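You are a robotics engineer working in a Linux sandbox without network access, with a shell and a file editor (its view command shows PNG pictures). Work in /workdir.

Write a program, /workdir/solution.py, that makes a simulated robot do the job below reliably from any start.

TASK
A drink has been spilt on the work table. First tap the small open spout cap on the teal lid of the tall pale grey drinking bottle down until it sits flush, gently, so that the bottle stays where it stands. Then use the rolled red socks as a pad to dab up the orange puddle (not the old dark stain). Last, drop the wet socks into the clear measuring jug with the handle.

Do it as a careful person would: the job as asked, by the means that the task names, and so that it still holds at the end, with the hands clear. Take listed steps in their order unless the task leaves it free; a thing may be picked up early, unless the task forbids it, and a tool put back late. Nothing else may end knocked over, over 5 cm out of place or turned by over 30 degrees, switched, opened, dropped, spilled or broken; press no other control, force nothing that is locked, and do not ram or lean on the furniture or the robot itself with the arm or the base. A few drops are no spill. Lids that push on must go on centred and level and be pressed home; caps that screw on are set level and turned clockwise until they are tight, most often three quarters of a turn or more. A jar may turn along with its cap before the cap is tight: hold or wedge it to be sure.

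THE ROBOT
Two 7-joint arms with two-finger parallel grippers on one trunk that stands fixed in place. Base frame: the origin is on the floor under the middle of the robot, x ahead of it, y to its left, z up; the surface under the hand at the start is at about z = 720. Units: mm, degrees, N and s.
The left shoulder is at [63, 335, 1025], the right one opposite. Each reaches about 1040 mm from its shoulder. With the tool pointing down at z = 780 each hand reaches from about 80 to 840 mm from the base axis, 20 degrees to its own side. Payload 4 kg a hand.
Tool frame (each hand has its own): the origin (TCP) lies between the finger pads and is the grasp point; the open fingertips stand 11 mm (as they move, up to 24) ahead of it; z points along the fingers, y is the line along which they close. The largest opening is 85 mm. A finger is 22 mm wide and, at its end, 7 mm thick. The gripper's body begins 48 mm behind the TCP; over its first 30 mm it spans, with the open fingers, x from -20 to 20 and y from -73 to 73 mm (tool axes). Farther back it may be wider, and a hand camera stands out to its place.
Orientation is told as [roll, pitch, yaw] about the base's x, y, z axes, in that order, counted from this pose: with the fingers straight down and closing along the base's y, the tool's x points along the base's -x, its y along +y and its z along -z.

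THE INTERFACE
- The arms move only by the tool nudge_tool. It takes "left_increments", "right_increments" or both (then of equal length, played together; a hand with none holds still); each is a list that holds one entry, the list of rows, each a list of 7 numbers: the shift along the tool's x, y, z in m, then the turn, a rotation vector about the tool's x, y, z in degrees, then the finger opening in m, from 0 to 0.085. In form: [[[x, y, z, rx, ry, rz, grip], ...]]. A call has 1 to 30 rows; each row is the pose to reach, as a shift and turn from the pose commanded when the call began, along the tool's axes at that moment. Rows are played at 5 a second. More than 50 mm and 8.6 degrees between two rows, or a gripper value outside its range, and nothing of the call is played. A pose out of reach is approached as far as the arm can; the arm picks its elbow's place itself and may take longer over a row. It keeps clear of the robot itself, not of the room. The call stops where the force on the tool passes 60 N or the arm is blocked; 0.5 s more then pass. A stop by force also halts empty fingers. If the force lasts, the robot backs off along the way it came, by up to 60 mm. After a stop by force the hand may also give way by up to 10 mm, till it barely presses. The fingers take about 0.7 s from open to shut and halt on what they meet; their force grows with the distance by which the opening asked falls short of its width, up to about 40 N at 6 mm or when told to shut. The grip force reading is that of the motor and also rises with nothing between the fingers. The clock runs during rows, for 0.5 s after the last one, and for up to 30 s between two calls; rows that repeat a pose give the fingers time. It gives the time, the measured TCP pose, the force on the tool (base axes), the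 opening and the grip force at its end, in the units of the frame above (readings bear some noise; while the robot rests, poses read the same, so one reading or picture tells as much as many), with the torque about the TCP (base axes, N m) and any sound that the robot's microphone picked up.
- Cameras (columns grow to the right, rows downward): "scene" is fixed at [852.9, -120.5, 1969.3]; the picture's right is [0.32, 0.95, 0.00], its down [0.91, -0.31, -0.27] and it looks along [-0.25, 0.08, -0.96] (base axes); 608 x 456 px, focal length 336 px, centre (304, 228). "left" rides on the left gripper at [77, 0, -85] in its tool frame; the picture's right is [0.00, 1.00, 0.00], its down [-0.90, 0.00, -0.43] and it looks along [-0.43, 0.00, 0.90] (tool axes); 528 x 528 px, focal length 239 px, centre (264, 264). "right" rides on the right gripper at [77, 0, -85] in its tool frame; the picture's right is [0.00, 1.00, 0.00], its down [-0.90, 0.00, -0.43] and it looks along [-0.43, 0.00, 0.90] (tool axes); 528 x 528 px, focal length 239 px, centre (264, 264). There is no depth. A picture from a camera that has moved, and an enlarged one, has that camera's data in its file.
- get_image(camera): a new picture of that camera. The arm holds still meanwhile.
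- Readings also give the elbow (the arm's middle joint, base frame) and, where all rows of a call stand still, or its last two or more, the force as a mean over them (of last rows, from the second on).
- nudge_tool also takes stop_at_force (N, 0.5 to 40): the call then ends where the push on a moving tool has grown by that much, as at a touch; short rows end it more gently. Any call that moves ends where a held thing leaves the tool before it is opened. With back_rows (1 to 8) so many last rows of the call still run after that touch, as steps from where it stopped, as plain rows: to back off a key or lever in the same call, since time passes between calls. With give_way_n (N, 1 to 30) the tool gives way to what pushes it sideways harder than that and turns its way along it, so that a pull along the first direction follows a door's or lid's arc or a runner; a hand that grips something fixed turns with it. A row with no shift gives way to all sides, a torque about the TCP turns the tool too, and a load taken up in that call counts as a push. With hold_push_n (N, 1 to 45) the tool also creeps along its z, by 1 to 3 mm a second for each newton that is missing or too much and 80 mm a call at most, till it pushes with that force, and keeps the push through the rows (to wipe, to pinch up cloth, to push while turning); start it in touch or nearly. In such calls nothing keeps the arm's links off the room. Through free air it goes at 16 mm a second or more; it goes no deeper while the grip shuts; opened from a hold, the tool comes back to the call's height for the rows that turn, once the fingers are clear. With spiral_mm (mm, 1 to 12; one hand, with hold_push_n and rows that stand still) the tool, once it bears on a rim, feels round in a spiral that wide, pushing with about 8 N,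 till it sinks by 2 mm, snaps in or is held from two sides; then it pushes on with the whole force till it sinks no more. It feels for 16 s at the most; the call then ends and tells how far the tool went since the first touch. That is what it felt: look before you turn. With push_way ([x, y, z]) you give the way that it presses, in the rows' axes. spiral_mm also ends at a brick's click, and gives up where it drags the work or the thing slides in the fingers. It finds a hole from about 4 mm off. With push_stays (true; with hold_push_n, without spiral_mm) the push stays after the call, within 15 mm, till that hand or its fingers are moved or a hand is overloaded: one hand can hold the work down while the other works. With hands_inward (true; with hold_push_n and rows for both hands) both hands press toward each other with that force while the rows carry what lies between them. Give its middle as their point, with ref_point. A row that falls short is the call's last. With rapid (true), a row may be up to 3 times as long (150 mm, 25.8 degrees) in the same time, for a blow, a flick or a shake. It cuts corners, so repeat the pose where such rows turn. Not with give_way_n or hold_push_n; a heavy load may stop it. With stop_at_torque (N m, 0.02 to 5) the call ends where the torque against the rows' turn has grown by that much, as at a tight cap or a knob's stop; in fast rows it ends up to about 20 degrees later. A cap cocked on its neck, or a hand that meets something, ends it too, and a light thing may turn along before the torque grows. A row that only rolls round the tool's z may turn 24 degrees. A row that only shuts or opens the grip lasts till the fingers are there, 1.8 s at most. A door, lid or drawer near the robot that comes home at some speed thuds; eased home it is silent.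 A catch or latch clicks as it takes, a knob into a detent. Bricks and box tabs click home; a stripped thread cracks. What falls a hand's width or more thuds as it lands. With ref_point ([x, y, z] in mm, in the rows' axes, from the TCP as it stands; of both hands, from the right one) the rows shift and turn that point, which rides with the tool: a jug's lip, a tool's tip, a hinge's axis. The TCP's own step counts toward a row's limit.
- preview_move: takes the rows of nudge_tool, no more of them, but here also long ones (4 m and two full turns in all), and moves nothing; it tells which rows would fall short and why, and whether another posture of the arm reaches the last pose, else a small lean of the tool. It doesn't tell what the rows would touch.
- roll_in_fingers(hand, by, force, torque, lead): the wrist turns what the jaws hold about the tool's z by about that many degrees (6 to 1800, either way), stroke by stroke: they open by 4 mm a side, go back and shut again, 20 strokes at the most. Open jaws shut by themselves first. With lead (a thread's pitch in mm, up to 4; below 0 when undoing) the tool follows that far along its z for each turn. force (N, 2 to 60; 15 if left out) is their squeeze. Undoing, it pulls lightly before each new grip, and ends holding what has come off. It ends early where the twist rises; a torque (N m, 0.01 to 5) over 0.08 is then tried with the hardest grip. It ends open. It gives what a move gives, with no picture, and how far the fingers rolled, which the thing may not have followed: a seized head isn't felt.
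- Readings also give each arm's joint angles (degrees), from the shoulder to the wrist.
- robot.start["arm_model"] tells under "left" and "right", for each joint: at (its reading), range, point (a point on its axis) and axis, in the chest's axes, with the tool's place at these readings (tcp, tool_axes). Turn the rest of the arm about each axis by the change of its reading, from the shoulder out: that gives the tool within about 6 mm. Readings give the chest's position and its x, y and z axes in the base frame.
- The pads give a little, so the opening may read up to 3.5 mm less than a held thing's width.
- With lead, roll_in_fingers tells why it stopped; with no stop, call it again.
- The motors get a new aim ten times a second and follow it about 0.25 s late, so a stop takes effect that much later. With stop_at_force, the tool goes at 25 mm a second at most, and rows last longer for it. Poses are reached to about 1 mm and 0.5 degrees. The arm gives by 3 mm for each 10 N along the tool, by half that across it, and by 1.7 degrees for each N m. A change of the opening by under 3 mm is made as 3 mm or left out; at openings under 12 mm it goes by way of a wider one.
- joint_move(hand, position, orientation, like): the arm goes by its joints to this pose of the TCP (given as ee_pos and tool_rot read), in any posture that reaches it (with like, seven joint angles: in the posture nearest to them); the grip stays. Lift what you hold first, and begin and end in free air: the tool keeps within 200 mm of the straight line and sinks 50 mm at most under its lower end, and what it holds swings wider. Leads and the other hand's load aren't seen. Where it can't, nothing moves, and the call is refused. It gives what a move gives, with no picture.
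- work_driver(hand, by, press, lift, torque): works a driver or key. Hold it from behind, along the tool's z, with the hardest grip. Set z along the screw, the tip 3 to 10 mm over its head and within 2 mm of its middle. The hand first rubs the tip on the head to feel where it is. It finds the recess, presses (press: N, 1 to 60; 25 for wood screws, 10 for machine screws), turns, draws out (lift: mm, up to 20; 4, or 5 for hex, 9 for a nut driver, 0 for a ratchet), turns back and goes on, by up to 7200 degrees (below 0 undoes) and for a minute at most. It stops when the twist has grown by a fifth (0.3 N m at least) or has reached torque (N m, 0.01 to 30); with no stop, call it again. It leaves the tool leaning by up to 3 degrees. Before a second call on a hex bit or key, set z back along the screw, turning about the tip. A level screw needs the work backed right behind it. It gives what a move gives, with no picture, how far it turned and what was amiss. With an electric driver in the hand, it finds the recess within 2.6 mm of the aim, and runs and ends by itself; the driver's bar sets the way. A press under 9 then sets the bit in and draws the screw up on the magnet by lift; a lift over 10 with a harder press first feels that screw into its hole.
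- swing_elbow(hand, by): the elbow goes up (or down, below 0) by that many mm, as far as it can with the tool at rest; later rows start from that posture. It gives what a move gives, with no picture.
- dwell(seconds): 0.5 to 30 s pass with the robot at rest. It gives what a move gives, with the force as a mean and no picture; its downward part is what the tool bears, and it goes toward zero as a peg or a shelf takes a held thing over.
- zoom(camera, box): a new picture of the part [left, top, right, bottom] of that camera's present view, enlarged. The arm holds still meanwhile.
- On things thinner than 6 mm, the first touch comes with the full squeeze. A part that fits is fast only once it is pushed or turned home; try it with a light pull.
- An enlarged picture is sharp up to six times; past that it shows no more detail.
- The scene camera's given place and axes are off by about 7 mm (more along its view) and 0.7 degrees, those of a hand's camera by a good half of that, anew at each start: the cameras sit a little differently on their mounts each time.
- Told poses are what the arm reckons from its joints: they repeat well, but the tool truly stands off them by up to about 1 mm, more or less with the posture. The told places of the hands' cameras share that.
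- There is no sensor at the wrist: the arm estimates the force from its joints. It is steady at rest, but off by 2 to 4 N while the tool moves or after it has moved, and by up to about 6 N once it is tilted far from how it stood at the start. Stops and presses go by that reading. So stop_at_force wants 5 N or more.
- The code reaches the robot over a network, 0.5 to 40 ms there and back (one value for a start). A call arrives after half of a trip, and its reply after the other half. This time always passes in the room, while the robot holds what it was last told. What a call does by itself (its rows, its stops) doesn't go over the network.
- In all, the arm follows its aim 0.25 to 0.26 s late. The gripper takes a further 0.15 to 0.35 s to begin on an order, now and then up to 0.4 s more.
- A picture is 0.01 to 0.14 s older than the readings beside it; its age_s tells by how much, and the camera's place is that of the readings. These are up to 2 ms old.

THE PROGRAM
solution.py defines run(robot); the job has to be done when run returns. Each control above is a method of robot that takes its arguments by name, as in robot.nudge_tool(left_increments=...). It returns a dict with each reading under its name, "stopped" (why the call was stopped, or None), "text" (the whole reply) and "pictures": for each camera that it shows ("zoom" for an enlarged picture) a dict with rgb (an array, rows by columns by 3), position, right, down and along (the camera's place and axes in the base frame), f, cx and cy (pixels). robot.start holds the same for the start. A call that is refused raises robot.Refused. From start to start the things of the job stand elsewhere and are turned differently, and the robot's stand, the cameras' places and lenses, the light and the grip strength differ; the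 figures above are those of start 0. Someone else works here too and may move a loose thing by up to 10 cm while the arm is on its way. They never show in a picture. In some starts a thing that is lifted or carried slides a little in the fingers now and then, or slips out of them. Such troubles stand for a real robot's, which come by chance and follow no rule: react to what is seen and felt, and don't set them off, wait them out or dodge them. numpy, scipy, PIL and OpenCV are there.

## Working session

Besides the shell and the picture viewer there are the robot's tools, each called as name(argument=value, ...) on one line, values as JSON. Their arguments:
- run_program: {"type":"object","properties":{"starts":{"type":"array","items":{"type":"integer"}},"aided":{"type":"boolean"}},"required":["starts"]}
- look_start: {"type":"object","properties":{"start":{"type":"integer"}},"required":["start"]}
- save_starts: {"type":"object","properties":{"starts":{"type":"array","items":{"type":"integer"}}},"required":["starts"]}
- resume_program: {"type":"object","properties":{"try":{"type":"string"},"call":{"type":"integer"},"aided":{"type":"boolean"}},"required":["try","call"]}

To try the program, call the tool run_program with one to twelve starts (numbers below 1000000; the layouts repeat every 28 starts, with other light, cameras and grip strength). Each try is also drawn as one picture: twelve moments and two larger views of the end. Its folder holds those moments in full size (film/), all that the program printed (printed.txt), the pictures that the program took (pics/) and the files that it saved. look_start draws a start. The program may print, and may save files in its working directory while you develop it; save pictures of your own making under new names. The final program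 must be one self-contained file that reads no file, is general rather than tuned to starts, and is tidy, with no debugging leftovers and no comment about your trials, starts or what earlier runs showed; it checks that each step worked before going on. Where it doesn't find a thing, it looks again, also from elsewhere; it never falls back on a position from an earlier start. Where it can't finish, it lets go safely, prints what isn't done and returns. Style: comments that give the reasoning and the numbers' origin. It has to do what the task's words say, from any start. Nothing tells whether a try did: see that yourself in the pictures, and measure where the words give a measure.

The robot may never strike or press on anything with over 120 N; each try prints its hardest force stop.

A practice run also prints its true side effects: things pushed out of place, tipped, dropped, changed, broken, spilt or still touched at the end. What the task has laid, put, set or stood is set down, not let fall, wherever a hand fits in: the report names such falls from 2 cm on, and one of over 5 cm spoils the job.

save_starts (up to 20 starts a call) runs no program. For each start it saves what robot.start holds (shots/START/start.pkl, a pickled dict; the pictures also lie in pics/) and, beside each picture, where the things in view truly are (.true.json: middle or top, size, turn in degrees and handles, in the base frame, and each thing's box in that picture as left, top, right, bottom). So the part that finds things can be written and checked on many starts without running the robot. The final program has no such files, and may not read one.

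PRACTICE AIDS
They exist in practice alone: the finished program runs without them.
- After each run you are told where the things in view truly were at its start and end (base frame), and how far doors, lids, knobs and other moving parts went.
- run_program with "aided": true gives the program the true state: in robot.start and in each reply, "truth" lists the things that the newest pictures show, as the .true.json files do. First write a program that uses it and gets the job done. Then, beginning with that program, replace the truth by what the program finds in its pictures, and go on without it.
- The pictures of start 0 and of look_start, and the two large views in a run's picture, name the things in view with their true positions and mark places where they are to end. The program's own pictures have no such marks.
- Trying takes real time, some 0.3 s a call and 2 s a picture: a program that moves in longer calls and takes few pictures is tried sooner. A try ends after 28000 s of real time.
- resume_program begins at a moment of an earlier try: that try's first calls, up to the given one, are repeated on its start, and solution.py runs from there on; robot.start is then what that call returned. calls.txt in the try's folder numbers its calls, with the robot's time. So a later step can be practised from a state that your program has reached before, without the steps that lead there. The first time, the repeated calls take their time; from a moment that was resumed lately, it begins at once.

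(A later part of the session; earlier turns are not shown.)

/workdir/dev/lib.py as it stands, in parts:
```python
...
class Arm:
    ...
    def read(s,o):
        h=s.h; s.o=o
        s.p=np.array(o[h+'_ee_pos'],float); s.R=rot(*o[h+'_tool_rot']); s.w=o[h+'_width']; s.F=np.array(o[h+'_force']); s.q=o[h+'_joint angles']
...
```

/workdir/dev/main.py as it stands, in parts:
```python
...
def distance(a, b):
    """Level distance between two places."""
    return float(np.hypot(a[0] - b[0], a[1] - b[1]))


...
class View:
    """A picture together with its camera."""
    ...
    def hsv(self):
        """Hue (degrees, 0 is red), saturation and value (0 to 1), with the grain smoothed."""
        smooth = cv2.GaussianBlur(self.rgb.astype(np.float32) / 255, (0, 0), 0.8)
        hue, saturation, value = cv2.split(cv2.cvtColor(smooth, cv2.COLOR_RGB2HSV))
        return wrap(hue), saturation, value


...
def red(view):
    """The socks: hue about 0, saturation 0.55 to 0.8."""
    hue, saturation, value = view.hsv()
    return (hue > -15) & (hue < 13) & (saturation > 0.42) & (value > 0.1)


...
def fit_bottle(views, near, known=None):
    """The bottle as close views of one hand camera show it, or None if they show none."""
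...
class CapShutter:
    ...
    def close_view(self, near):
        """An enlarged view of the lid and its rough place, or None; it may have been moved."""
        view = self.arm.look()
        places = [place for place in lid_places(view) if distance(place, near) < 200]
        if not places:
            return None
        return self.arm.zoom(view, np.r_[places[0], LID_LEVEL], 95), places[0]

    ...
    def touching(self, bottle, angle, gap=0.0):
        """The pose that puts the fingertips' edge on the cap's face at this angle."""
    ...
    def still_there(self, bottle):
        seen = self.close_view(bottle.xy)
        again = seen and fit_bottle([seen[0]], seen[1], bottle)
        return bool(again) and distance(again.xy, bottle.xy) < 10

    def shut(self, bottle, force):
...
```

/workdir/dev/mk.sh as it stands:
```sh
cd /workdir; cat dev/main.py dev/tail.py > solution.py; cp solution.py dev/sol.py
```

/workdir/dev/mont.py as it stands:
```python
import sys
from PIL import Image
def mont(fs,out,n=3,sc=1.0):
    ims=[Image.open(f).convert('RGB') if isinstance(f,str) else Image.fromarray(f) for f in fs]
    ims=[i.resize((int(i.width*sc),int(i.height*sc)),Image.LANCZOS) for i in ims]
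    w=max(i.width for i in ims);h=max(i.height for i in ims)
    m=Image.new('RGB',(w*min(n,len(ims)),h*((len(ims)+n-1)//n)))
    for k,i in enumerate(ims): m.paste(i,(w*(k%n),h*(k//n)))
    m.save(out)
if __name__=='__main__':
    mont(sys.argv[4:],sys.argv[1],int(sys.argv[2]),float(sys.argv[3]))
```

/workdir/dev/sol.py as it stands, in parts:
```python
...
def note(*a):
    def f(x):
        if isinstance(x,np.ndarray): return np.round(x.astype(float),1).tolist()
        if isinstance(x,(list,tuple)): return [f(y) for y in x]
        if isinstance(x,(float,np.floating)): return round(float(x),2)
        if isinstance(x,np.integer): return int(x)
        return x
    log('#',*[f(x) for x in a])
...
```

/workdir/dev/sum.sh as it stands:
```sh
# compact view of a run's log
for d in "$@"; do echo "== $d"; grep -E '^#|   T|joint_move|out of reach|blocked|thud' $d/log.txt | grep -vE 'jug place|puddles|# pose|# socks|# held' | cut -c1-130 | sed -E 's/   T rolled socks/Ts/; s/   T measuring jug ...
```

run_program(starts=[3,5,21,22,10,11,13,14,15,16], aided=true)

```text
start 3: the program ran to its end; ended at 138 s after 92 calls; force stops 0; side effects: none; picture: runs/019_start3/film.png
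truly, at the start (base frame, mm): spout cap middle [872.0, -190.0, 1012.0], turned to 80.0 degrees (shut 0.0, open 130.0); rolled socks middle [370.0, 217.0, 750.0], turned -31.0 degrees; measuring jug middle [325.0, 512.0, 792.0], turned 106.0 degrees
truly, at the end (base frame, mm): spout cap middle [910.0, -190.0, 991.0], turned to -0.0 degrees (shut 0.0, open 130.0); rolled socks middle [329.0, 498.0, 759.0], turned -39.0 degrees; measuring jug middle [325.0, 512.0, 792.0], turned 106.0 degrees; carry loop middle [876.0, -190.0, 933.0], turned to -0.0 degrees (shut 0.0, open 130.0); bottle lid middle [910.0, -190.0, 952.0], turned 90.0 degrees; small scrubbing brush middle [580.0, 300.0, 737.0], turned -10.0 degrees; marker pen middle [590.0, 400.0, 729.0], turned -20.0 degrees; lint roller middle [485.0, 520.0, 746.0], turned -86.0 degrees; jersey skirt middle [610.0, -321.0, 729.0], its own corners [[417.0, -69.0, 721.0], [589.0, -502.0, 727.0], [732.0, -476.0, 723.0], [828.0, -157.0, 721.0]], 100% lying open; floral skirt middle [570.0, -384.0, 723.0], its own corners [[282.0, -152.0, 721.0], [237.0, -359.0, 721.0], [947.0, -627.0, 721.0], [932.0, -294.0, 721.0]], 100% lying open; maroon skirt middle [406.0, -310.0, 724.0], its own corners [[179.0, -134.0, 685.0], [182.0, -286.0, 673.0], [755.0, -565.0, 726.0], [834.0, -351.0, 726.0]], 100% lying open
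truly, parts that move: spout cap turns from 0 (shut) to 130 (open) degrees: 80 at the start, -0 to 80 on the way, -0 at the end; carry loop turns from 0 (shut) to 130 (open) degrees: -0 at the start, -0 to -0 on the way, -0 at the end; house key turns from -50 (shut) to 50 (open) degrees: -0 at the start, -0 to -0 on the way, -0 at the end; door key turns from -50 (shut) to 50 (open) degrees: -0 at the start, -0 to -0 on the way, -0 at the end; leather key strap turns from -25 (shut) to 90 (open) degrees: -0.8 at the start, -0.8 to -0.8 on the way, -0.8 at the end; left temple turns from 0 (shut) to 90 (open) degrees: -0 at the start, -0 to -0 on the way, -0 at the end
Done: the cap is shut, the puddle is dabbed up and the socks are in the jug.

start 5: the program ran to its end; ended at 131 s after 85 calls; force stops 0; side effects: none; picture: runs/019_start5/film.png
truly, at the start (base frame, mm): spout cap middle [872.0, -140.0, 1012.0], turned to 80.0 degrees (shut 0.0, open 130.0); rolled socks middle [307.0, 162.0, 750.0], turned -63.0 degrees; measuring jug middle [269.0, 361.0, 792.0], turned -105.0 degrees
truly, at the end (base frame, mm): spout cap middle [910.0, -140.0, 991.0], turned to -0.0 degrees (shut 0.0, open 130.0); rolled socks middle [273.0, 375.0, 758.0], turned -25.0 degrees; measuring jug middle [269.0, 361.0, 792.0], turned -105.0 degrees; carry loop middle [876.0, -140.0, 933.0], turned to -0.0 degrees (shut 0.0, open 130.0); small scrubbing brush middle [580.0, 350.0, 737.0], turned -10.0 degrees; bottle lid middle [910.0, -140.0, 952.0], turned 90.0 degrees; floral skirt middle [570.0, -334.0, 723.0], its own corners [[282.0, -102.0, 721.0], [237.0, -309.0, 721.0], [947.0, -577.0, 721.0], [932.0, -244.0, 721.0]], 100% lying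 open; marker pen middle [590.0, 450.0, 729.0], turned -20.0 degrees; maroon skirt middle [406.0, -260.0, 724.0], its own corners [[179.0, -84.0, 685.0], [182.0, -236.0, 673.0], [755.0, -515.0, 726.0], [834.0, -301.0, 726.0]], 100% lying open; jersey skirt middle [610.0, -271.0, 729.0], its own corners [[417.0, -19.0, 721.0], [589.0, -452.0, 727.0], [732.0, -426.0, 723.0], [828.0, -107.0, 721.0]], 100% lying open
truly, parts that move: spout cap turns from 0 (shut) to 130 (open) degrees: 80 at the start, -0 to 80 on the way, -0 at the end; carry loop turns from 0 (shut) to 130 (open) degrees: -0 at the start, -0 to -0 on the way, -0 at the end; house key turns from -50 (shut) to 50 (open) degrees: -0 at the start, -0 to -0 on the way, -0 at the end; door key turns from -50 (shut) to 50 (open) degrees: -0 at the start, -0 to -0 on the way, -0 at the end; leather key strap turns from -25 (shut) to 90 (open) degrees: -0.8 at the start, -0.8 to -0.8 on the way, -0.8 at the end; left temple turns from 0 (shut) to 90 (open) degrees: -0 at the start, -0 to -0 on the way, -0 at the end
Done: the cap is shut, the puddle is dabbed up and the socks are in the jug.

start 21: the program ran to its end; ended at 136 s after 88 calls; force stops 0; side effects: none; picture: runs/019_start21/film.png
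truly, at the start (base frame, mm): spout cap middle [872.0, -140.0, 1012.0], turned to 80.0 degrees (shut 0.0, open 130.0); rolled socks middle [361.0, 222.0, 750.0], turned 46.0 degrees; measuring jug middle [307.0, 509.0, 792.0], turned -101.0 degrees
truly, at the end (base frame, mm): spout cap middle [910.0, -140.0, 991.0], turned to -0.0 degrees (shut 0.0, open 130.0); rolled socks middle [309.0, 522.0, 758.0], turned -42.0 degrees; measuring jug middle [307.0, 508.0, 792.0], turned -102.0 degrees; carry loop middle [876.0, -140.0, 933.0], turned to -0.0 degrees (shut 0.0, open 130.0); small scrubbing brush middle [580.0, 350.0, 737.0], turned -10.0 degrees; bottle lid middle [910.0, -140.0, 952.0], turned 90.0 degrees; floral skirt middle [570.0, -334.0, 723.0], its own corners [[282.0, -102.0, 721.0], [237.0, -309.0, 721.0], [947.0, -577.0, 721.0], [932.0, -244.0, 721.0]], 100% lying open; maroon skirt middle [406.0, -260.0, 724.0], its own corners [[179.0, -84.0, 685.0], [182.0, -236.0, 673.0], [755.0, -515.0, 726.0], [834.0, -301.0, 726.0]], 100% lying open; marker pen middle [590.0, 450.0, 729.0], turned -20.0 degrees; jersey skirt middle [610.0, -271.0, 729.0], its own corners [[417.0, -19.0, 721.0], [589.0, -452.0, 727.0], [732.0, -426.0, 723.0], [828.0, -107.0, 721.0]], 100% lying open
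truly, parts that move: spout cap turns from 0 (shut) to 130 (open) degrees: 80 at the start, -0 to 80 on the way, -0 at the end; carry loop turns from 0 (shut) to 130 (open) degrees: -0 at the start, -0 to -0 on the way, -0 at the end; house key turns from -50 (shut) to 50 (open) degrees: -0 at the start, -0 to -0 on the way, -0 at the end; door key turns from -50 (shut) to 50 (open) degrees: -0 at the start, -0 to -0 on the way, -0 at the end; leather key strap turns from -25 (shut) to 90 (open) degrees: -0.8 at the start, -0.8 to -0.8 on the way, -0.8 at the end; left temple turns from 0 (shut) to 90 (open) degrees: -0 at the start, -0 to -0 on the way, -0 at the end
Done: the cap is shut, the puddle is dabbed up and the socks are in the jug.

start 22: the program ran to its end; ended at 139 s after 87 calls; force stops 0; side effects: none; picture: runs/019_start22/film.png
truly, at the start (base frame, mm): spout cap middle [872.0, -140.0, 1012.0], turned to 80.0 degrees (shut 0.0, open 130.0); rolled socks middle [247.0, 208.0, 750.0], turned 156.0 degrees; measuring jug middle [277.0, 537.0, 792.0], turned -154.0 degrees
truly, at the end (base frame, mm): spout cap middle [910.0, -140.0, 991.0], turned to -0.0 degrees (shut 0.0, open 130.0); rolled socks middle [290.0, 543.0, 759.0], turned 152.0 degrees; measuring jug middle [277.0, 536.0, 792.0], turned -154.0 degrees; carry loop middle [876.0, -140.0, 933.0], turned to -0.0 degrees (shut 0.0, open 130.0); small scrubbing brush middle [580.0, 350.0, 737.0], turned -10.0 degrees; bottle lid middle [910.0, -140.0, 952.0], turned 90.0 degrees; floral skirt middle [570.0, -334.0, 723.0], its own corners [[282.0, -102.0, 721.0], [237.0, -309.0, 721.0], [947.0, -577.0, 721.0], [932.0, -244.0, 721.0]], 100% lying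 open; maroon skirt middle [406.0, -260.0, 724.0], its own corners [[179.0, -84.0, 685.0], [182.0, -236.0, 673.0], [755.0, -515.0, 726.0], [834.0, -301.0, 726.0]], 100% lying open; jersey skirt middle [610.0, -271.0, 729.0], its own corners [[417.0, -19.0, 721.0], [589.0, -452.0, 727.0], [732.0, -426.0, 723.0], [828.0, -107.0, 721.0]], 100% lying open
truly, parts that move: spout cap turns from 0 (shut) to 130 (open) degrees: 80 at the start, -0 to 80 on the way, -0 at the end; carry loop turns from 0 (shut) to 130 (open) degrees: -0 at the start, -0 to -0 on the way, -0 at the end; house key turns from -50 (shut) to 50 (open) degrees: -0 at the start, -0 to -0 on the way, -0 at the end; door key turns from -50 (shut) to 50 (open) degrees: -0 at the start, -0 to -0 on the way, -0 at the end; leather key strap turns from -25 (shut) to 90 (open) degrees: -0.8 at the start, -0.8 to -0.8 on the way, -0.8 at the end; left temple turns from 0 (shut) to 90 (open) degrees: -0 at the start, -0 to -0 on the way, -0 at the end
Done: the cap is shut, the puddle is dabbed up and the socks are in the jug.

start 10: the program ran to its end; ended at 133 s after 86 calls; force stops 0; side effects: none; picture: runs/019_start10/film.png
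truly, at the start (base frame, mm): spout cap middle [922.0, -190.0, 1012.0], turned to 80.0 degrees (shut 0.0, open 130.0); rolled socks middle [422.0, 168.0, 750.0], turned 17.0 degrees; measuring jug middle [355.0, 452.0, 792.0], turned 46.0 degrees
truly, at the end (base frame, mm): spout cap middle [960.0, -190.0, 991.0], turned to -0.0 degrees (shut 0.0, open 130.0); rolled socks middle [345.0, 442.0, 755.0], turned -33.0 degrees; measuring jug middle [355.0, 452.0, 792.0], turned 46.0 degrees; carry loop middle [926.0, -190.0, 933.0], turned to -0.0 degrees (shut 0.0, open 130.0); small scrubbing brush middle [630.0, 300.0, 737.0], turned -10.0 degrees; maroon skirt middle [456.0, -310.0, 724.0], its own corners [[229.0, -134.0, 685.0], [232.0, -286.0, 673.0], [805.0, -565.0, 726.0], [884.0, -351.0, 726.0]], 100% lying open; lint roller middle [535.0, 520.0, 746.0], turned -86.0 degrees; bottle lid middle [960.0, -190.0, 952.0], turned 90.0 degrees; jersey skirt middle [660.0, -321.0, 729.0], its own corners [[467.0, -69.0, 721.0], [639.0, -502.0, 727.0], [782.0, -476.0, 723.0], [878.0, -157.0, 721.0]], 100% lying open; marker pen middle [640.0, 400.0, 729.0], turned -20.0 degrees; floral skirt middle [620.0, -384.0, 723.0], its own corners [[332.0, -152.0, 721.0], [287.0, -359.0, 721.0], [997.0, -627.0, 721.0], [982.0, -294.0, 721.0]], 100% lying open
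truly, parts that move: spout cap turns from 0 (shut) to 130 (open) degrees: 80 at the start, -0 to 80 on the way, -0 at the end; carry loop turns from 0 (shut) to 130 (open) degrees: -0 at the start, -0 to -0 on the way, -0 at the end; house key turns from -50 (shut) to 50 (open) degrees: -0 at the start, -0 to -0 on the way, -0 at the end; door key turns from -50 (shut) to 50 (open) degrees: -0 at the start, -0 to -0 on the way, -0 at the end; leather key strap turns from -25 (shut) to 90 (open) degrees: -0.8 at the start, -0.8 to -0.8 on the way, -0.8 at the end; left temple turns from 0 (shut) to 90 (open) degrees: -0 at the start, -0 to -0 on the way, -0 at the end
Done: the cap is shut, the puddle is dabbed up and the socks are in the jug.

start 11: the program ran to its end; ended at 140 s after 94 calls; force stops 0; side effects: olive skirt is still touched; picture: runs/019_start11/film.png
truly, at the start (base frame, mm): spout cap middle [872.0, -190.0, 1012.0], turned to 80.0 degrees (shut 0.0, open 130.0); rolled socks middle [363.0, 174.0, 750.0], turned -72.0 degrees; measuring jug middle [343.0, 461.0, 792.0], turned -6.0 degrees; pocket skirt middle [388.0, -215.0, 726.0], its own corners [[176.0, 10.0, 690.0], [181.0, -243.0, 658.0], [749.0, -402.0, 730.0], [792.0, -183.0, 741.0]], 100% lying open; spotted skirt middle [456.0, -200.0, 727.0], its own corners [[257.0, 39.0, 721.0], [215.0, -227.0, 721.0], [680.0, -458.0, 729.0], [765.0, -247.0, 732.0]], 100% lying open
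truly, at the end (base frame, mm): spout cap middle [910.0, -190.0, 991.0], turned to -0.0 degrees (shut 0.0, open 130.0); rolled socks middle [328.0, 462.0, 759.0], turned -34.0 degrees; measuring jug middle [343.0, 461.0, 792.0], turned -6.0 degrees; carry loop middle [876.0, -190.0, 933.0], turned to -0.0 degrees (shut 0.0, open 130.0); bottle lid middle [910.0, -190.0, 952.0], turned 90.0 degrees; small scrubbing brush middle [580.0, 300.0, 737.0], turned -10.0 degrees; marker pen middle [590.0, 400.0, 729.0], turned -20.0 degrees; lint roller middle [485.0, 520.0, 746.0], turned -86.0 degrees; jersey skirt middle [610.0, -321.0, 729.0], its own corners [[417.0, -69.0, 721.0], [589.0, -502.0, 727.0], [732.0, -476.0, 723.0], [828.0, -157.0, 721.0]], 100% lying open; floral skirt middle [570.0, -384.0, 723.0], its own corners [[282.0, -152.0, 721.0], [237.0, -359.0, 721.0], [947.0, -627.0, 721.0], [932.0, -294.0, 721.0]], 100% lying open; maroon skirt middle [406.0, -310.0, 724.0], its own corners [[179.0, -134.0, 685.0], [182.0, -286.0, 673.0], [755.0, -565.0, 726.0], [834.0, -351.0, 726.0]], 100% lying open
truly, parts that move: spout cap turns from 0 (shut) to 130 (open) degrees: 80 at the start, -0 to 80 on the way, -0 at the end; carry loop turns from 0 (shut) to 130 (open) degrees: -0 at the start, -0 to -0 on the way, -0 at the end; house key turns from -50 (shut) to 50 (open) degrees: -0 at the start, -0 to -0 on the way, -0 at the end; door key turns from -50 (shut) to 50 (open) degrees: -0 at the start, -0 to -0 on the way, -0 at the end; leather key strap turns from -25 (shut) to 90 (open) degrees: -0.8 at the start, -0.8 to -0.8 on the way, -0.8 at the end; left temple turns from 0 (shut) to 90 (open) degrees: -0 at the start, -0 to -0 on the way, -0 at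 the end
Done: the cap is shut, the puddle is dabbed up and the socks are in the jug.

start 13: the program ran to its end; ended at 128 s after 85 calls; force stops 0; side effects: olive skirt is still touched; picture: runs/019_start13/film.png
truly, at the start (base frame, mm): spout cap middle [872.0, -190.0, 1012.0], turned to 80.0 degrees (shut 0.0, open 130.0); rolled socks middle [290.0, 102.0, 750.0], turned -75.0 degrees; measuring jug middle [335.0, 373.0, 792.0], turned -78.0 degrees; pocket skirt middle [388.0, -215.0, 726.0], its own corners [[176.0, 10.0, 690.0], [181.0, -243.0, 658.0], [749.0, -402.0, 730.0], [792.0, -183.0, 741.0]], 100% lying open; spotted skirt middle [456.0, -200.0, 727.0], its own corners [[257.0, 39.0, 721.0], [215.0, -227.0, 721.0], [680.0, -458.0, 729.0], [765.0, -247.0, 732.0]], 100% lying open
truly, at the end (base frame, mm): spout cap middle [910.0, -190.0, 991.0], turned to -0.0 degrees (shut 0.0, open 130.0); rolled socks middle [332.0, 387.0, 759.0], turned -27.0 degrees; measuring jug middle [335.0, 373.0, 792.0], turned -78.0 degrees; carry loop middle [876.0, -190.0, 933.0], turned to -0.0 degrees (shut 0.0, open 130.0); bottle lid middle [910.0, -190.0, 952.0], turned 90.0 degrees; small scrubbing brush middle [580.0, 300.0, 737.0], turned -10.0 degrees; marker pen middle [590.0, 400.0, 729.0], turned -20.0 degrees; lint roller middle [485.0, 520.0, 746.0], turned -86.0 degrees; jersey skirt middle [610.0, -321.0, 729.0], its own corners [[417.0, -69.0, 721.0], [589.0, -502.0, 727.0], [732.0, -476.0, 723.0], [828.0, -157.0, 721.0]], 100% lying open; floral skirt middle [570.0, -384.0, 723.0], its own corners [[282.0, -152.0, 721.0], [237.0, -359.0, 721.0], [947.0, -627.0, 721.0], [932.0, -294.0, 721.0]], 100% lying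 open; maroon skirt middle [406.0, -310.0, 724.0], its own corners [[179.0, -134.0, 685.0], [182.0, -286.0, 673.0], [755.0, -565.0, 726.0], [834.0, -351.0, 726.0]], 100% lying open
truly, parts that move: spout cap turns from 0 (shut) to 130 (open) degrees: 80 at the start, -0 to 80 on the way, -0 at the end; carry loop turns from 0 (shut) to 130 (open) degrees: -0 at the start, -0 to -0 on the way, -0 at the end; house key turns from -50 (shut) to 50 (open) degrees: -0 at the start, -0 to -0 on the way, -0 at the end; door key turns from -50 (shut) to 50 (open) degrees: -0 at the start, -0 to -0 on the way, -0 at the end; leather key strap turns from -25 (shut) to 90 (open) degrees: -0.8 at the start, -0.8 to -0.8 on the way, -0.8 at the end; left temple turns from 0 (shut) to 90 (open) degrees: -0 at the start, -0 to -0 on the way, -0 at the end
Done: the cap is shut, the puddle is dabbed up and the socks are in the jug.

start 14: the program ran to its end; ended at 96 s after 115 calls; force stops 0; side effects: none; picture: runs/019_start14/film.png
truly, at the start (base frame, mm): spout cap middle [872.0, -140.0, 1012.0], turned to 80.0 degrees (shut 0.0, open 130.0); rolled socks middle [347.0, 174.0, 750.0], turned -118.0 degrees; measuring jug middle [370.0, 340.0, 792.0], turned 36.0 degrees; pocket skirt middle [388.0, -165.0, 726.0], its own corners [[176.0, 60.0, 690.0], [181.0, -193.0, 658.0], [749.0, -352.0, 730.0], [792.0, -133.0, 741.0]], 100% lying open; spotted skirt middle [456.0, -150.0, 727.0], its own corners [[257.0, 89.0, 721.0], [216.0, -177.0, 721.0], [680.0, -408.0, 729.0], [765.0, -197.0, 732.0]], 100% lying open; maroon skirt middle [406.0, -260.0, 724.0], its own corners [[179.0, -84.0, 685.0], [182.0, -236.0, 673.0], [755.0, -515.0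, 726.0], [834.0, -301.0, 726.0]], 100% lying open
truly, at the end (base frame, mm): spout cap middle [872.0, -140.0, 1012.0], turned to 80.0 degrees (shut 0.0, open 130.0); rolled socks middle [347.0, 174.0, 750.0], turned -118.0 degrees; measuring jug middle [370.0, 340.0, 792.0], turned 36.0 degrees; carry loop middle [876.0, -140.0, 933.0], turned to -0.0 degrees (shut 0.0, open 130.0); small scrubbing brush middle [580.0, 350.0, 737.0], turned -10.0 degrees; bottle lid middle [910.0, -140.0, 952.0], turned 90.0 degrees; floral skirt middle [570.0, -334.0, 723.0], its own corners [[282.0, -102.0, 721.0], [237.0, -309.0, 721.0], [947.0, -577.0, 721.0], [932.0, -244.0, 721.0]], 100% lying open; marker pen middle [590.0, 450.0, 729.0], turned -20.0 degrees; maroon skirt middle [406.0, -260.0, 724.0], its own corners [[179.0, -84.0, 685.0], [182.0, -236.0, 673.0], [755.0, -515.0, 726.0], [834.0, -301.0, 726.0]], 100% lying open; jersey skirt middle [610.0, -271.0, 729.0], its own corners [[417.0, -19.0, 721.0], [589.0, -452.0, 727.0], [732.0, -426.0, 723.0], [828.0, -107.0, 721.0]], 100% lying open
truly, parts that move: spout cap turns from 0 (shut) to 130 (open) degrees: 80 at the start, 80 to 80 on the way, 80 at the end; carry loop turns from 0 (shut) to 130 (open) degrees: -0 at the start, -0 to -0 on the way, -0 at the end; house key turns from -50 (shut) to 50 (open) degrees: -0 at the start, -0 to -0 on the way, -0 at the end; door key turns from -50 (shut) to 50 (open) degrees: -0 at the start, -0 to -0 on the way, -0 at the end; leather key strap turns from -25 (shut) to 90 (open) degrees: -0.8 at the start, -0.8 to -0.8 on the way, -0.8 at the end
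Not done: shutting the cap, dabbing up the puddle, dropping the socks in the jug (the cap does not sit flush).

start 15: the program ran to its end; ended at 141 s after 91 calls; force stops 0; side effects: none; picture: runs/019_start15/film.png
truly, at the start (base frame, mm): spout cap middle [872.0, -190.0, 1012.0], turned to 80.0 degrees (shut 0.0, open 130.0); rolled socks middle [451.0, 323.0, 750.0], turned -95.0 degrees; measuring jug middle [294.0, 550.0, 792.0], turned -1.0 degrees
truly, at the end (base frame, mm): spout cap middle [910.0, -190.0, 991.0], turned to -0.0 degrees (shut 0.0, open 130.0); rolled socks middle [278.0, 550.0, 758.0], turned 146.0 degrees; measuring jug middle [294.0, 550.0, 792.0], turned -1.0 degrees; carry loop middle [876.0, -190.0, 933.0], turned to -0.0 degrees (shut 0.0, open 130.0); bottle lid middle [910.0, -190.0, 952.0], turned 90.0 degrees; small scrubbing brush middle [580.0, 300.0, 737.0], turned -10.0 degrees; marker pen middle [590.0, 400.0, 729.0], turned -20.0 degrees; lint roller middle [485.0, 520.0, 746.0], turned -86.0 degrees; jersey skirt middle [610.0, -321.0, 729.0], its own corners [[417.0, -69.0, 721.0], [589.0, -502.0, 727.0], [732.0, -476.0, 723.0], [828.0, -157.0, 721.0]], 100% lying open; floral skirt middle [570.0, -384.0, 723.0], its own corners [[282.0, -152.0, 721.0], [237.0, -359.0, 721.0], [947.0, -627.0, 721.0], [932.0, -294.0, 721.0]], 100% lying open; maroon skirt middle [406.0, -310.0, 724.0], its own corners [[179.0, -134.0, 685.0], [182.0, -286.0, 673.0], [755.0, -565.0, 726.0], [834.0, -351.0, 726.0]], 100% lying open
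truly, parts that move: spout cap turns from 0 (shut) to 130 (open) degrees: 80 at the start, -0 to 80 on the way, -0 at the end; carry loop turns from 0 (shut) to 130 (open) degrees: -0 at the start, -0 to -0 on the way, -0 at the end; house key turns from -50 (shut) to 50 (open) degrees: -0 at the start, -0 to -0 on the way, -0 at the end; door key turns from -50 (shut) to 50 (open) degrees: -0 at the start, -0 to -0 on the way, -0 at the end; leather key strap turns from -25 (shut) to 90 (open) degrees: -0.8 at the start, -0.8 to -0.8 on the way, -0.8 at the end; left temple turns from 0 (shut) to 90 (open) degrees: -0 at the start, -0 to -0 on the way, -0 at the end
Done: the cap is shut, the puddle is dabbed up and the socks are in the jug.

start 16: the program ran to its end; ended at 145 s after 91 calls; force stops 0; side effects: none; picture: runs/019_start16/film.png
truly, at the start (base frame, mm): spout cap middle [872.0, -190.0, 1012.0], turned to 80.0 degrees (shut 0.0, open 130.0); rolled socks middle [395.0, 259.0, 750.0], turned -118.0 degrees; measuring jug middle [362.0, 433.0, 792.0], turned -78.0 degrees; pocket skirt middle [388.0, -215.0, 726.0], its own corners [[176.0, 10.0, 690.0], [181.0, -243.0, 658.0], [749.0, -402.0, 730.0], [792.0, -183.0, 741.0]], 100% lying open
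truly, at the end (base frame, mm): spout cap middle [910.0, -190.0, 991.0], turned to -0.0 degrees (shut 0.0, open 130.0); rolled socks middle [359.0, 447.0, 759.0], turned -40.0 degrees; measuring jug middle [362.0, 433.0, 792.0], turned -78.0 degrees; carry loop middle [876.0, -190.0, 933.0], turned to -0.0 degrees (shut 0.0, open 130.0); bottle lid middle [910.0, -190.0, 952.0], turned 90.0 degrees; small scrubbing brush middle [580.0, 300.0, 737.0], turned -10.0 degrees; marker pen middle [590.0, 400.0, 729.0], turned -20.0 degrees; lint roller middle [485.0, 520.0, 746.0], turned -86.0 degrees; jersey skirt middle [610.0, -321.0, 729.0], its own corners [[417.0, -69.0, 721.0], [589.0, -502.0, 727.0], [732.0, -476.0, 723.0], [828.0, -157.0, 721.0]], 100% lying open; floral skirt middle [570.0, -384.0, 723.0], its own corners [[282.0, -152.0, 721.0], [237.0, -359.0, 721.0], [947.0, -627.0, 721.0], [932.0, -294.0, 721.0]], 100% lying open; maroon skirt middle [406.0, -310.0, 724.0], its own corners [[179.0, -134.0, 685.0], [182.0, -286.0, 673.0], [755.0, -565.0, 726.0], [834.0, -351.0, 726.0]], 100% lying open
truly, parts that move: spout cap turns from 0 (shut) to 130 (open) degrees: 80 at the start, -0 to 80 on the way, -0 at the end; carry loop turns from 0 (shut) to 130 (open) degrees: -0 at the start, -0 to -0 on the way, -0 at the end; house key turns from -50 (shut) to 50 (open) degrees: -0 at the start, -0 to -0 on the way, -0 at the end; door key turns from -50 (shut) to 50 (open) degrees: -0 at the start, -0 to -0 on the way, -0 at the end; leather key strap turns from -25 (shut) to 90 (open) degrees: -0.8 at the start, -0.8 to -0.8 on the way, -0.8 at the end; left temple turns from 0 (shut) to 90 (open) degrees: -0 at the start, -0 to -0 on the way, -0 at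 the end
Done: the cap is shut, the puddle is dabbed up and the socks are in the jug.
```

```bash
cd /workdir; grep -h '# bottle' runs/019_start14/log.txt | head -6; for s in 3 5 21 22 10 11 13 15 16; do grep -h '# bottle' runs/019_start$s/log.txt | cut -d' ' -f3- | tr '\n' ';'; echo; done;  grep -h joint_move runs/019_start{3,21,22}/log.txt; ls runs/019_start14/pics | head -20 | tr '\n' ' '; python3 dev/mont.py pics/m.png 3 1 $(ls runs/019_start14/pics/*_zoom.png | head -4) $(ls runs/019_start14/pics/*_right.png | sed -n 5p) $(ls runs/019_start13/pics/*_zoom.png | sed -n 4p)
```

```text
# bottle [911.6, -141.8, 2.0, 80.0, 0.0, 1.4, 4.4] 0.9 0.69
# bottle [912.7, -141.3, 0.9, 78.0, 0.0, 0.7, 2.0] 0.93 0.74
# bottle [921.4, -137.6, 5.7, 88.6, 0.0, 0.8, 1.7] 0.9 0.75
# bottle [911.7, -141.7, 2.3, 80.3, 0.0, 1.5, 4.9] 0.91 0.71
# bottle [912.5, -140.6, 1.4, 78.2, 0.0, 0.7, 1.8] 0.92 0.72
# bottle [922.5, -137.6, 6.0, 88.7, 0.0, 0.8, 1.0] 0.9 0.73
[906.1, -184.3, 2.4, 77.8, 0.0, 0.5, 0.6] 0.95 0.84;[906.2, -184.7, 1.5, 78.9, 0.0, 0.6, 1.7] 0.94 0.83;[912.1, -182.8, 4.8, 85.4, 0.0, 0.7, 1.0] 0.91 0.71;[904.9, -184.0, 3.0, 2.6, -0.0, 0.6, -0.4] 0.93 0.77;
[904.8, -140.1, 1.6, 78.4, -0.0, 0.4, -1.4] 0.93 0.76;[905.7, -139.1, 0.7, 79.1, 0.0, 0.3, -0.2] 0.94 0.83;[910.7, -136.8, 4.4, 84.5, 0.0, 0.2, -1.7] 0.92 0.74;[904.6, -140.1, 1.6, 2.2, -0.0, 0.5, -1.5] 0.92 0.69;
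[912.1, -138.5, 3.4, 78.4, -0.0, 0.3, -1.1] 0.94 0.78;[913.0, -139.3, 2.3, 80.6, -0.0, 0.5, 1.6] 0.95 0.85;[920.7, -137.4, 6.0, 87.9, -0.0, 0.6, 0.1] 0.9 0.7;[912.3, -139.2, 3.1, 2.4, -0.0, 0.3, -2.3] 0.91 0.67;
[909.5, -140.3, 2.0, 78.9, 0.0, 2.4, 11.2] 0.95 0.82;[909.8, -140.7, 1.0, 77.3, 0.0, 1.8, 8.9] 0.94 0.82;[915.8, -138.3, 5.3, 85.3, 0.0, 2.1, 9.2] 0.91 0.78;[910.0, -141.4, 2.0, 3.6, 0.0, 1.9, 7.1] 0.92 0.69;
[960.0, -194.0, 1.4, 79.2, -0.0, 0.5, -0.3] 0.94 0.82;[960.5, -194.0, 0.8, 78.2, 0.0, 0.1, -1.2] 0.94 0.79;[969.2, -191.5, 4.7, 87.8, 0.0, 0.2, -1.6] 0.92 0.8;[960.7, -193.7, 1.7, 2.8, 0.1, 0.4, -1.6] 0.92 0.74;
[908.3, -194.7, 1.3, 79.0, 0.0, 0.8, 2.0] 0.92 0.79;[907.9, -193.5, 0.1, 78.2, 0.0, 0.4, -0.2] 0.93 0.72;[915.4, -190.3, 4.3, 86.1, 0.0, 0.2, -1.4] 0.93 0.81;[908.8, -195.3, 1.2, 3.9, -0.0, 0.5, -1.3] 0.9 0.71;
[907.1, -192.6, 1.9, 77.3, -0.0, -0.7, -7.2] 0.94 0.86;[907.2, -192.7, 1.2, 81.1, 0.0, -0.2, -2.5] 0.95 0.85;[910.1, -191.7, 2.3, 84.2, -0.0, 0.1, -2.8] 0.89 0.68;[906.8, -193.2, 1.6, 2.4, -0.0, -0.7, -8.1] 0.92 0.76;
[904.6, -189.6, 1.2, 79.4, -0.0, 1.6, 6.7] 0.94 0.82;[905.8, -188.3, 0.5, 77.8, -0.0, 1.0, 4.3] 0.94 0.8;[911.1, -185.5, 4.1, 85.1, 0.0, 1.1, 3.5] 0.94 0.8;[904.6, -190.5, 1.5, 3.2, -0.0, 1.3, 3.5] 0.92 0.71;
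[908.6, -189.1, 2.6, 80.1, -0.0, 1.5, 6.4] 0.95 0.81;[909.1, -189.5, 2.2, 79.1, 0.0, 1.1, 4.6] 0.94 0.77;[914.3, -187.7, 5.5, 85.4, 0.0, 1.1, 3.2] 0.92 0.77;[908.5, -189.9, 3.1, 2.4, -0.0, 1.3, 4.5] 0.93 0.78;
1 joint_move left 8.8 [520.0, 319.9, 1150.5] [-0.1, 0.0, 179.9] [2.4, 20.6, 2.1, 61.8, -0.6, 97.6, -0.4] None
2 joint_move right 17.0 [599.9, -334.9, 1160.4] [0.2, 60.1, -180.0] [-11.7, -1.7, -10.2, 116.2, -13.5, 5.5, 14.0] None
1 joint_move left 7.4 [519.9, 319.6, 1149.6] [-0.2, 0.2, -179.9] [1.5, 20.4, 0.4, 62.2, 0.0, 97.1, -1.2] None
2 joint_move right 15.7 [599.9, -335.2, 1159.9] [-0.5, 60.1, 179.3] [-4.1, -1.9, -2.8, 116.5, -12.5, 5.5, 12.7] None
1 joint_move left 8.2 [520.0, 320.0, 1149.8] [-0.1, 0.1, 179.7] [-0.1, 20.6, -2.1, 62.0, 0.9, 97.3, -1.5] None
2 joint_move right 16.4 [599.7, -335.2, 1160.4] [0.3, 60.1, -179.8] [9.2, -2.3, 10.1, 116.8, -6.3, 5.3, 7.2] None
000_left.json 000_left.png 000_right.json 000_right.png 000_scene.json 000_scene.png 005_scene.json 005_scene.png 007_right.json 007_right.png 008_zoom.json 008_zoom.png 011_right.json 011_right.png 012_zoom.json 012_zoom.png 014_right.json 014_right.png 015_zoom.json 015_zoom.png 
```

View /workdir/pics/m.png

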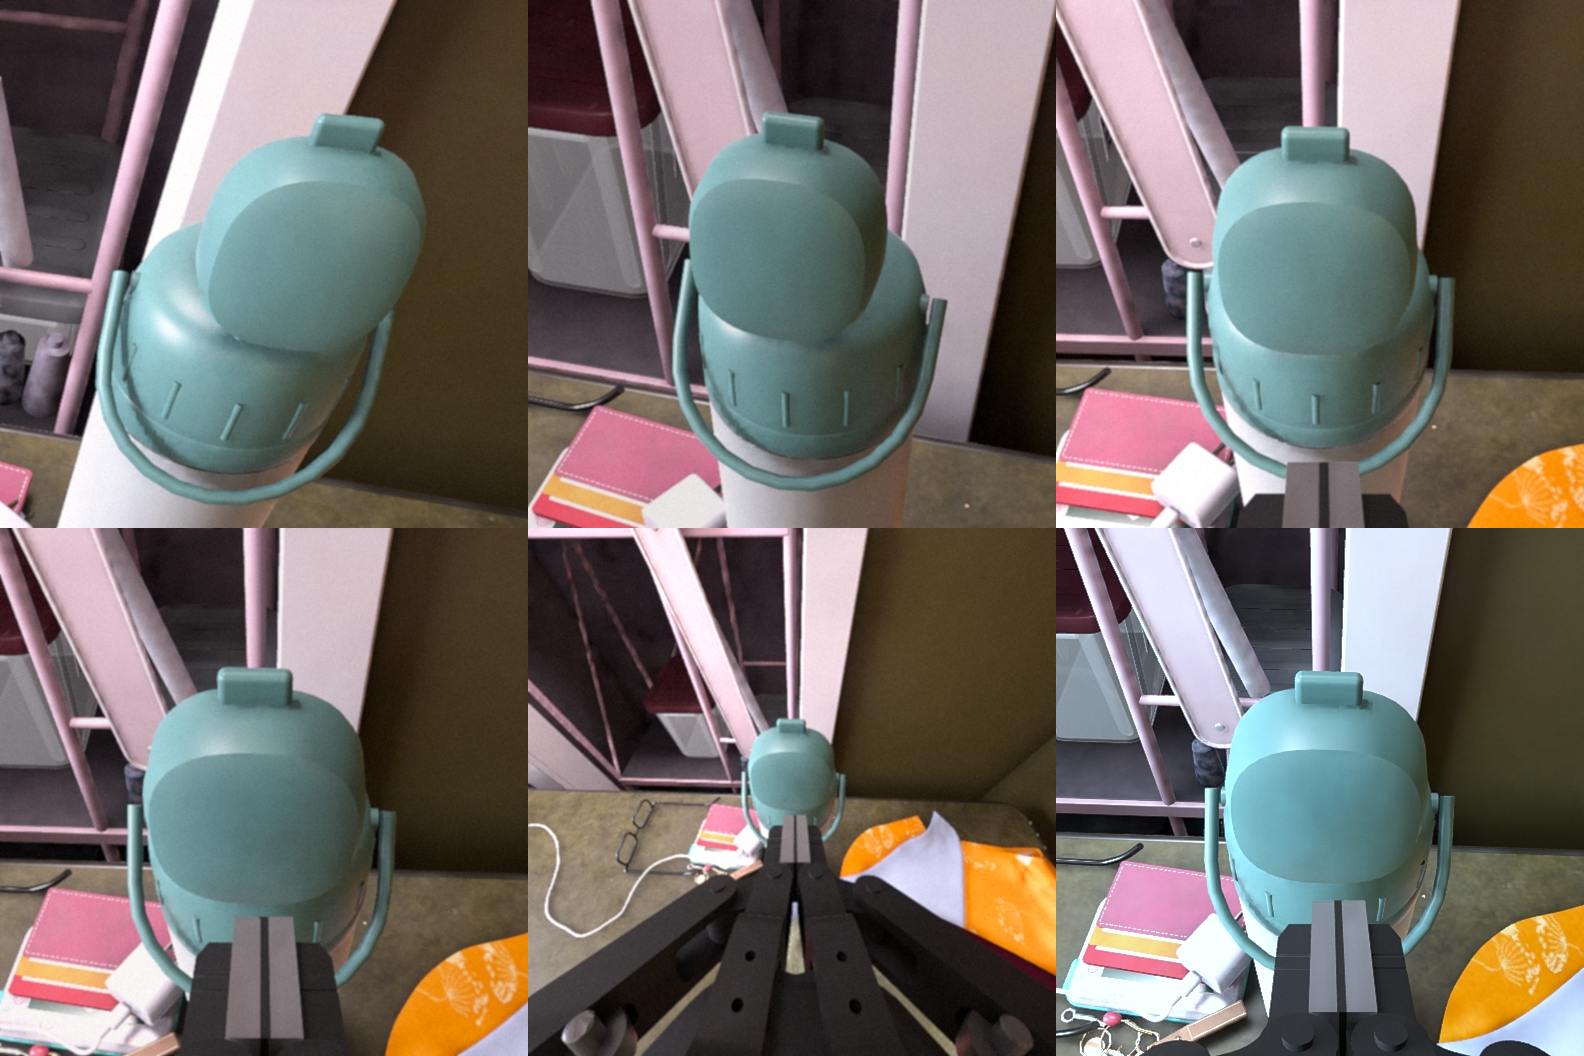

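```bash
cd /workdir && python3 - <<'E'
m=open('dev/main.py').read()
def rep(a,b):
    global m
    assert m.count(a)==1,(m.count(a),a)
    m=m.replace(a,b)
rep('''        seen = self.close_view(bottle.xy)
        again = seen and fit_bottle([seen[0]], seen[1], bottle)
        return bool(again) and distance(again.xy, bottle.xy) < 10
''','''        """Only the cap's place is compared: from close by, the fingers hide part of the lid."""
        seen = self.close_view(bottle.xy)
        again = seen and fit_bottle([seen[0]], seen[1], bottle)
        if not again:
            return False
        shift = self.touching(again, again.angle) - self.touching(bottle, bottle.angle)
        note("still", shift[:3])
        return np.linalg.norm(shift[:3]) < 15
''')
open('dev/main.py','w').write(m)
E
sh dev/mk.sh; for s in 3 5 21 22 10 11 13 15 16; do echo "== $s"; grep -E '^# (wet|jug \[|pose|held)|   T (rolled|meas)|out of reach|blocked' runs/019_start$s/log.txt | cut -c1-100 | sed -E 's/   T rolled socks/Ts/; s/   T measuring jug/Tj/; s/\.[0-9]\b//g; s/, /,/g; s/None None//; s/# //' | tr '\n' ';' | cut -c1-900; echo; grep -oE ' w [0-9]+' runs/019_start$s/log.txt | uniq | tr -d '\n'; echo; done
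```

```text
== 3
Ts [370,217,750] -31 0;Tj [328,501] 106 0;jug [328,500] 0.79 0 106 1.63;pose [368,216,752,0,0,145] 29.73 150.54;pose [370,216,756,0,0,149] 29 148.52;pose [503,103,756,0,0,149] 29.94 300.08;Ts [425,150,811] -31 0;wet 48979 [464,71] [535,151];Ts [425,151,810] -31 12;wet 117 [462,102] [466,108];Ts [424,150,811] -31 15;wet 0 ;Ts [409,159,861] -31 15;wet 0 ;Ts [269,536,960] -31 15;jug [329,500] 0.74 0 106 1.45;held [-4,0,13,6,0] 0;Ts [333,499,940] -31 15;jug [332,500] 0.44 -6 106 1.33;Ts [329,498,757] -37 24;

 w 0 w 85 w 42 w 41 w 42 w 41 w 42 w 41 w 42 w 41 w 42 w 41 w 40 w 41 w 64
== 5
Ts [307,162,750] -63 0;Tj [272,372] -105 0;jug [272,372] 0.81 0 256 1.54;pose [305,155,754,0,0,117] 29.47 81.38;pose [301,157,757,0,0,117] 29.48 78;pose [497,155,757,0,0,162] 29.91 194.01;Ts [412,183,808] -18 0;wet 54415 [463,113] [534,196];Ts [412,183,807] -18 1;wet 0 ;Ts [395,188,857] -18 1;wet 0 ;Ts [206,394,957] -18 1;jug [273,372] 0.72 0 254 1.44;held [-2,6,15,-3,0] 0.91;Ts [277,378,936] -18 1;jug [271,373] 0.44 6 252 0.85;Ts [273,375,757] -24 15;

 w 0 w 85 w 43 w 42 w 63
== 21
Ts [361,222,750] 46 0;Tj [309,520] -101 0;jug [308,526] 0.77 -6 260 1.44;pose [360,220,755,0,0,225] 28.67 141;pose [359,216,755,0,0,225] 28.65 145;pose [502,153,755,0,0,150] 29.86 281.53;Ts [430,194,811] -29 0;wet 48563 [462,122] [531,202];Ts [429,195,817] -29 15;wet 0 ;Ts [415,203,853] -29 16;wet 0 ;Ts [257,555,957] -29 16;jug [306,530] 0 0 260 1.26;held [2,-0,23,-2,0] 0.93;Ts [312,527,936] -29 16;jug [310,526] 0.45 -6 256 0.68;Ts [309,522,758] -42 76;Tj [309,519] -102 0;

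 w 0 w 85 w 44 w 43 w 42 w 41 w 42 w 64
== 22
Ts [247,208,750] 156 0;Tj [287,542] -154 0;jug [291,544] 0 0 206 1.53;pose [244,210,757,0,-12,158] 26.14 202.57;pose [246,210,755,0,-12,157] 26.18 201.79;pose [497,158,755,0,-12,157] 26.38 322;Ts [415,192,812] 156 12;wet 55307 [463,117] [534,199];Ts [415,193,811] 157 14;wet 0 ;Ts [399,200,861] 157 14;wet 0 ;Ts [229,570,960] 157 14;jug [291,542] 0.72 0 204 1;held [27,-1,-66,-16,0] 0.47;Ts [291,543,940] 157 14;jug [289,544] 0.44 0 208 1.12;Ts [290,543,758] 154 22;Tj [287,541] -154 0;

 w 0 w 85 w 39 w 38 w 64
== 10
Ts [422,168,750] 17 0;Tj [347,444] 46 0;jug [342,438] 0 6 46 1.59;pose [425,158,755,0,0,195] 29.18 158.79;pose [422,161,758,0,0,196] 29.15 155.28;pose [541,103,758,0,0,151] 29.95 268.48;Ts [463,147,809] -28 1;wet 57608 [512,63] [585,146];Ts [462,147,807] -29 13;wet 0 ;Ts [446,156,857] -29 13;wet 0 ;Ts [282,471,958] -28 13;jug [343,438] 0 6 46 1.55;held [-2,4,10,3,0] 0.91;Ts [347,442,938] -28 13;jug [342,438] 0.42 6 48 1.41;Ts [345,442,755] -33 19;

 w 0 w 85 w 42 w 41 w 40 w 64
== 11
Ts [363,174,750] -72 0;Tj [332,462] -6 0;jug [326,461] 0.77 6 354 1.52;pose [360,170,756,0,0,107] 29.13 183.01;pose [360,170,759,0,0,108] 29.15 182.81;pose [497,103,759,0,0,153] 29.97 273.45;Ts [415,145,808] -26 0;wet 55821 [465,64] [538,149];Ts [415,144,807] -26 0;wet 67 [467,93] [470,96];wet 0 ;Ts [399,152,858] -26 0;wet 0 ;Ts [262,493,957] -26 0;jug [330,460] 0.74 0 356 0.75;held [-1,1,9,4,0] 0.93;Ts [329,462,937] -26 0;jug [328,461] 0.44 6 122 0.75;Ts [328,462,757] -31 0;

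 w 0 w 85 w 40 w 39 w 64
== 13
Ts [290,102,750] -75 0;Tj [333,384] -78 0;jug [333,389] 0.78 -6 282 1.47;pose [287,103,754,0,0,102] 29.36 133.71;pose [288,100,755,0,0,105] 29.42 134.88;pose [495,104,755,0,0,150] 29.96 171.18;Ts [418,149,812] -30 0;wet 50473 [466,70] [534,149];Ts [418,150,812] -30 0;wet 0 ;Ts [402,159,861] -30 0;wet 0 ;Ts [274,424,962] -30 0;jug [336,386] 0.71 -6 282 1.43;held [-3,0,15,4,0] 0.93;Ts [339,386,942] -30 1;jug [335,386] 0.42 -6 166 0.79;Ts [332,387,757] -30 13;

 w 0 w 85 w 39 w 64
== 15
Ts [451,323,750] -95 0;Tj [283,550] -1 0;29 l 45 9 [698,192,1050] [0,-0,-180] F [-0,1,0] w 85 q [12,61,1,3,-1;30 l 46 3 [699,191,1050] [0,-0,-180] F [-0,0,-0] w 85 q [12,62,1,1,-;31 l 46 3 [699,191,1049] [0,-0,-180] F [-0,0,-0] w 85 q [12,62,1,1,-;jug [845,156] 0.33 -12 10 0.75;jug [279,545] 0.79 -6 0 1.64;pose [450,318,756,0,0,264] 28.25 128.18;pose [449,319,756,0,0,264] 28.27 127.34;pose [494,109,756,0,0,159] 29.86 362.72;Ts [414,141,811] 160 0;wet 53476 [461,64] [531,145];Ts [415,140,808] 159 1;wet 0 ;Ts [398,146,859] 159 1;wet 0 ;Ts [219,568,958] 159 1;jug [277,545] 0.73 -6 0 1.07;held [10,1,-10,33,0] 0.79;Ts [271,549,938] 159 1;jug [277,545] 0.54 -6 140 0.84;Ts [278,550,757] 148 6;

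 w 0 w 85 w 40 w 39 w 63
== 16
Ts [395,259,750] -118 0;Tj [360,444] -78 0;jug [358,447] 0 -6 282 1.43;pose [389,260,756,0,-12,61] 24.29 34.46;pose [393,260,756,-8,0,241] 24.48 29.97;Ts [420,208,750] -108 0;pose [412,210,754,0,0,71] 28.22 77.59;pose [416,209,756,0,0,71] 28.23 79.74;pose [499,104,756,0,0,146] 29 207.26;Ts [425,154,809] -33 0;wet 50012 [462,67] [532,148];Ts [425,153,807] -33 1;wet 0 ;Ts [410,163,857] -33 1;wet 0 ;Ts [301,484,958] -33 1;jug [360,444] 0.71 -6 282 1.28;held [-2,2,15,4,0] 0.94;Ts [364,445,938] -33 1;jug [358,445] 0.45 -6 166 0.87;Ts [359,447,757] -37 2;

 w 0 w 85 w 44 w 43 w 64
```

```bash
cd /workdir && python3 - <<'E'
import sys,glob,json,os
sys.path.insert(0,'dev'); os.chdir('/tmp')
sys.path.insert(0,'/workdir/dev')
import numpy as np, sol, cv2
from PIL import Image
def load(f):
    d=json.load(open(f[:-4]+'.json')); d['rgb']=np.array(Image.open(f).convert('RGB')); return d
rows=[]
for s in (22,15,21):
    f=sorted(glob.glob(f'/workdir/runs/019_start{s}/pics/*_left.png'))[-3]
    v=sol.View(load(f)); h,sa,va=v.hsv()
    m=sol.red(v)
    rows.append(np.vstack([v.rgb,np.dstack([m*255]*3).astype(np.uint8)]))
    for p in ((300,264),(380,264),(430,264),(330,100),(300,180)): print(s,p,h[p].round(),sa[p].round(2),va[p].round(2))
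Image.fromarray(np.hstack(rows)).save('/workdir/pics/m.png')
E
```

```text
22 (300, 264) -1.0 0.7 0.35
22 (380, 264) -8.0 0.42 0.82
22 (430, 264) 15.0 0.52 0.2
22 (330, 100) 11.0 0.37 0.25
22 (300, 180) 2.0 0.19 0.41
15 (300, 264) 0.0 0.68 0.3
15 (380, 264) -2.0 0.53 0.69
15 (430, 264) 17.0 0.49 0.11
15 (330, 100) 13.0 0.43 0.22
15 (300, 180) 8.0 0.31 0.29
21 (300, 264) 3.0 0.72 0.29
21 (380, 264) -2.0 0.56 0.56
21 (430, 264) 16.0 0.61 0.2
21 (330, 100) -159.0 0.05 0.99
21 (300, 180) -2.0 0.11 0.46
```

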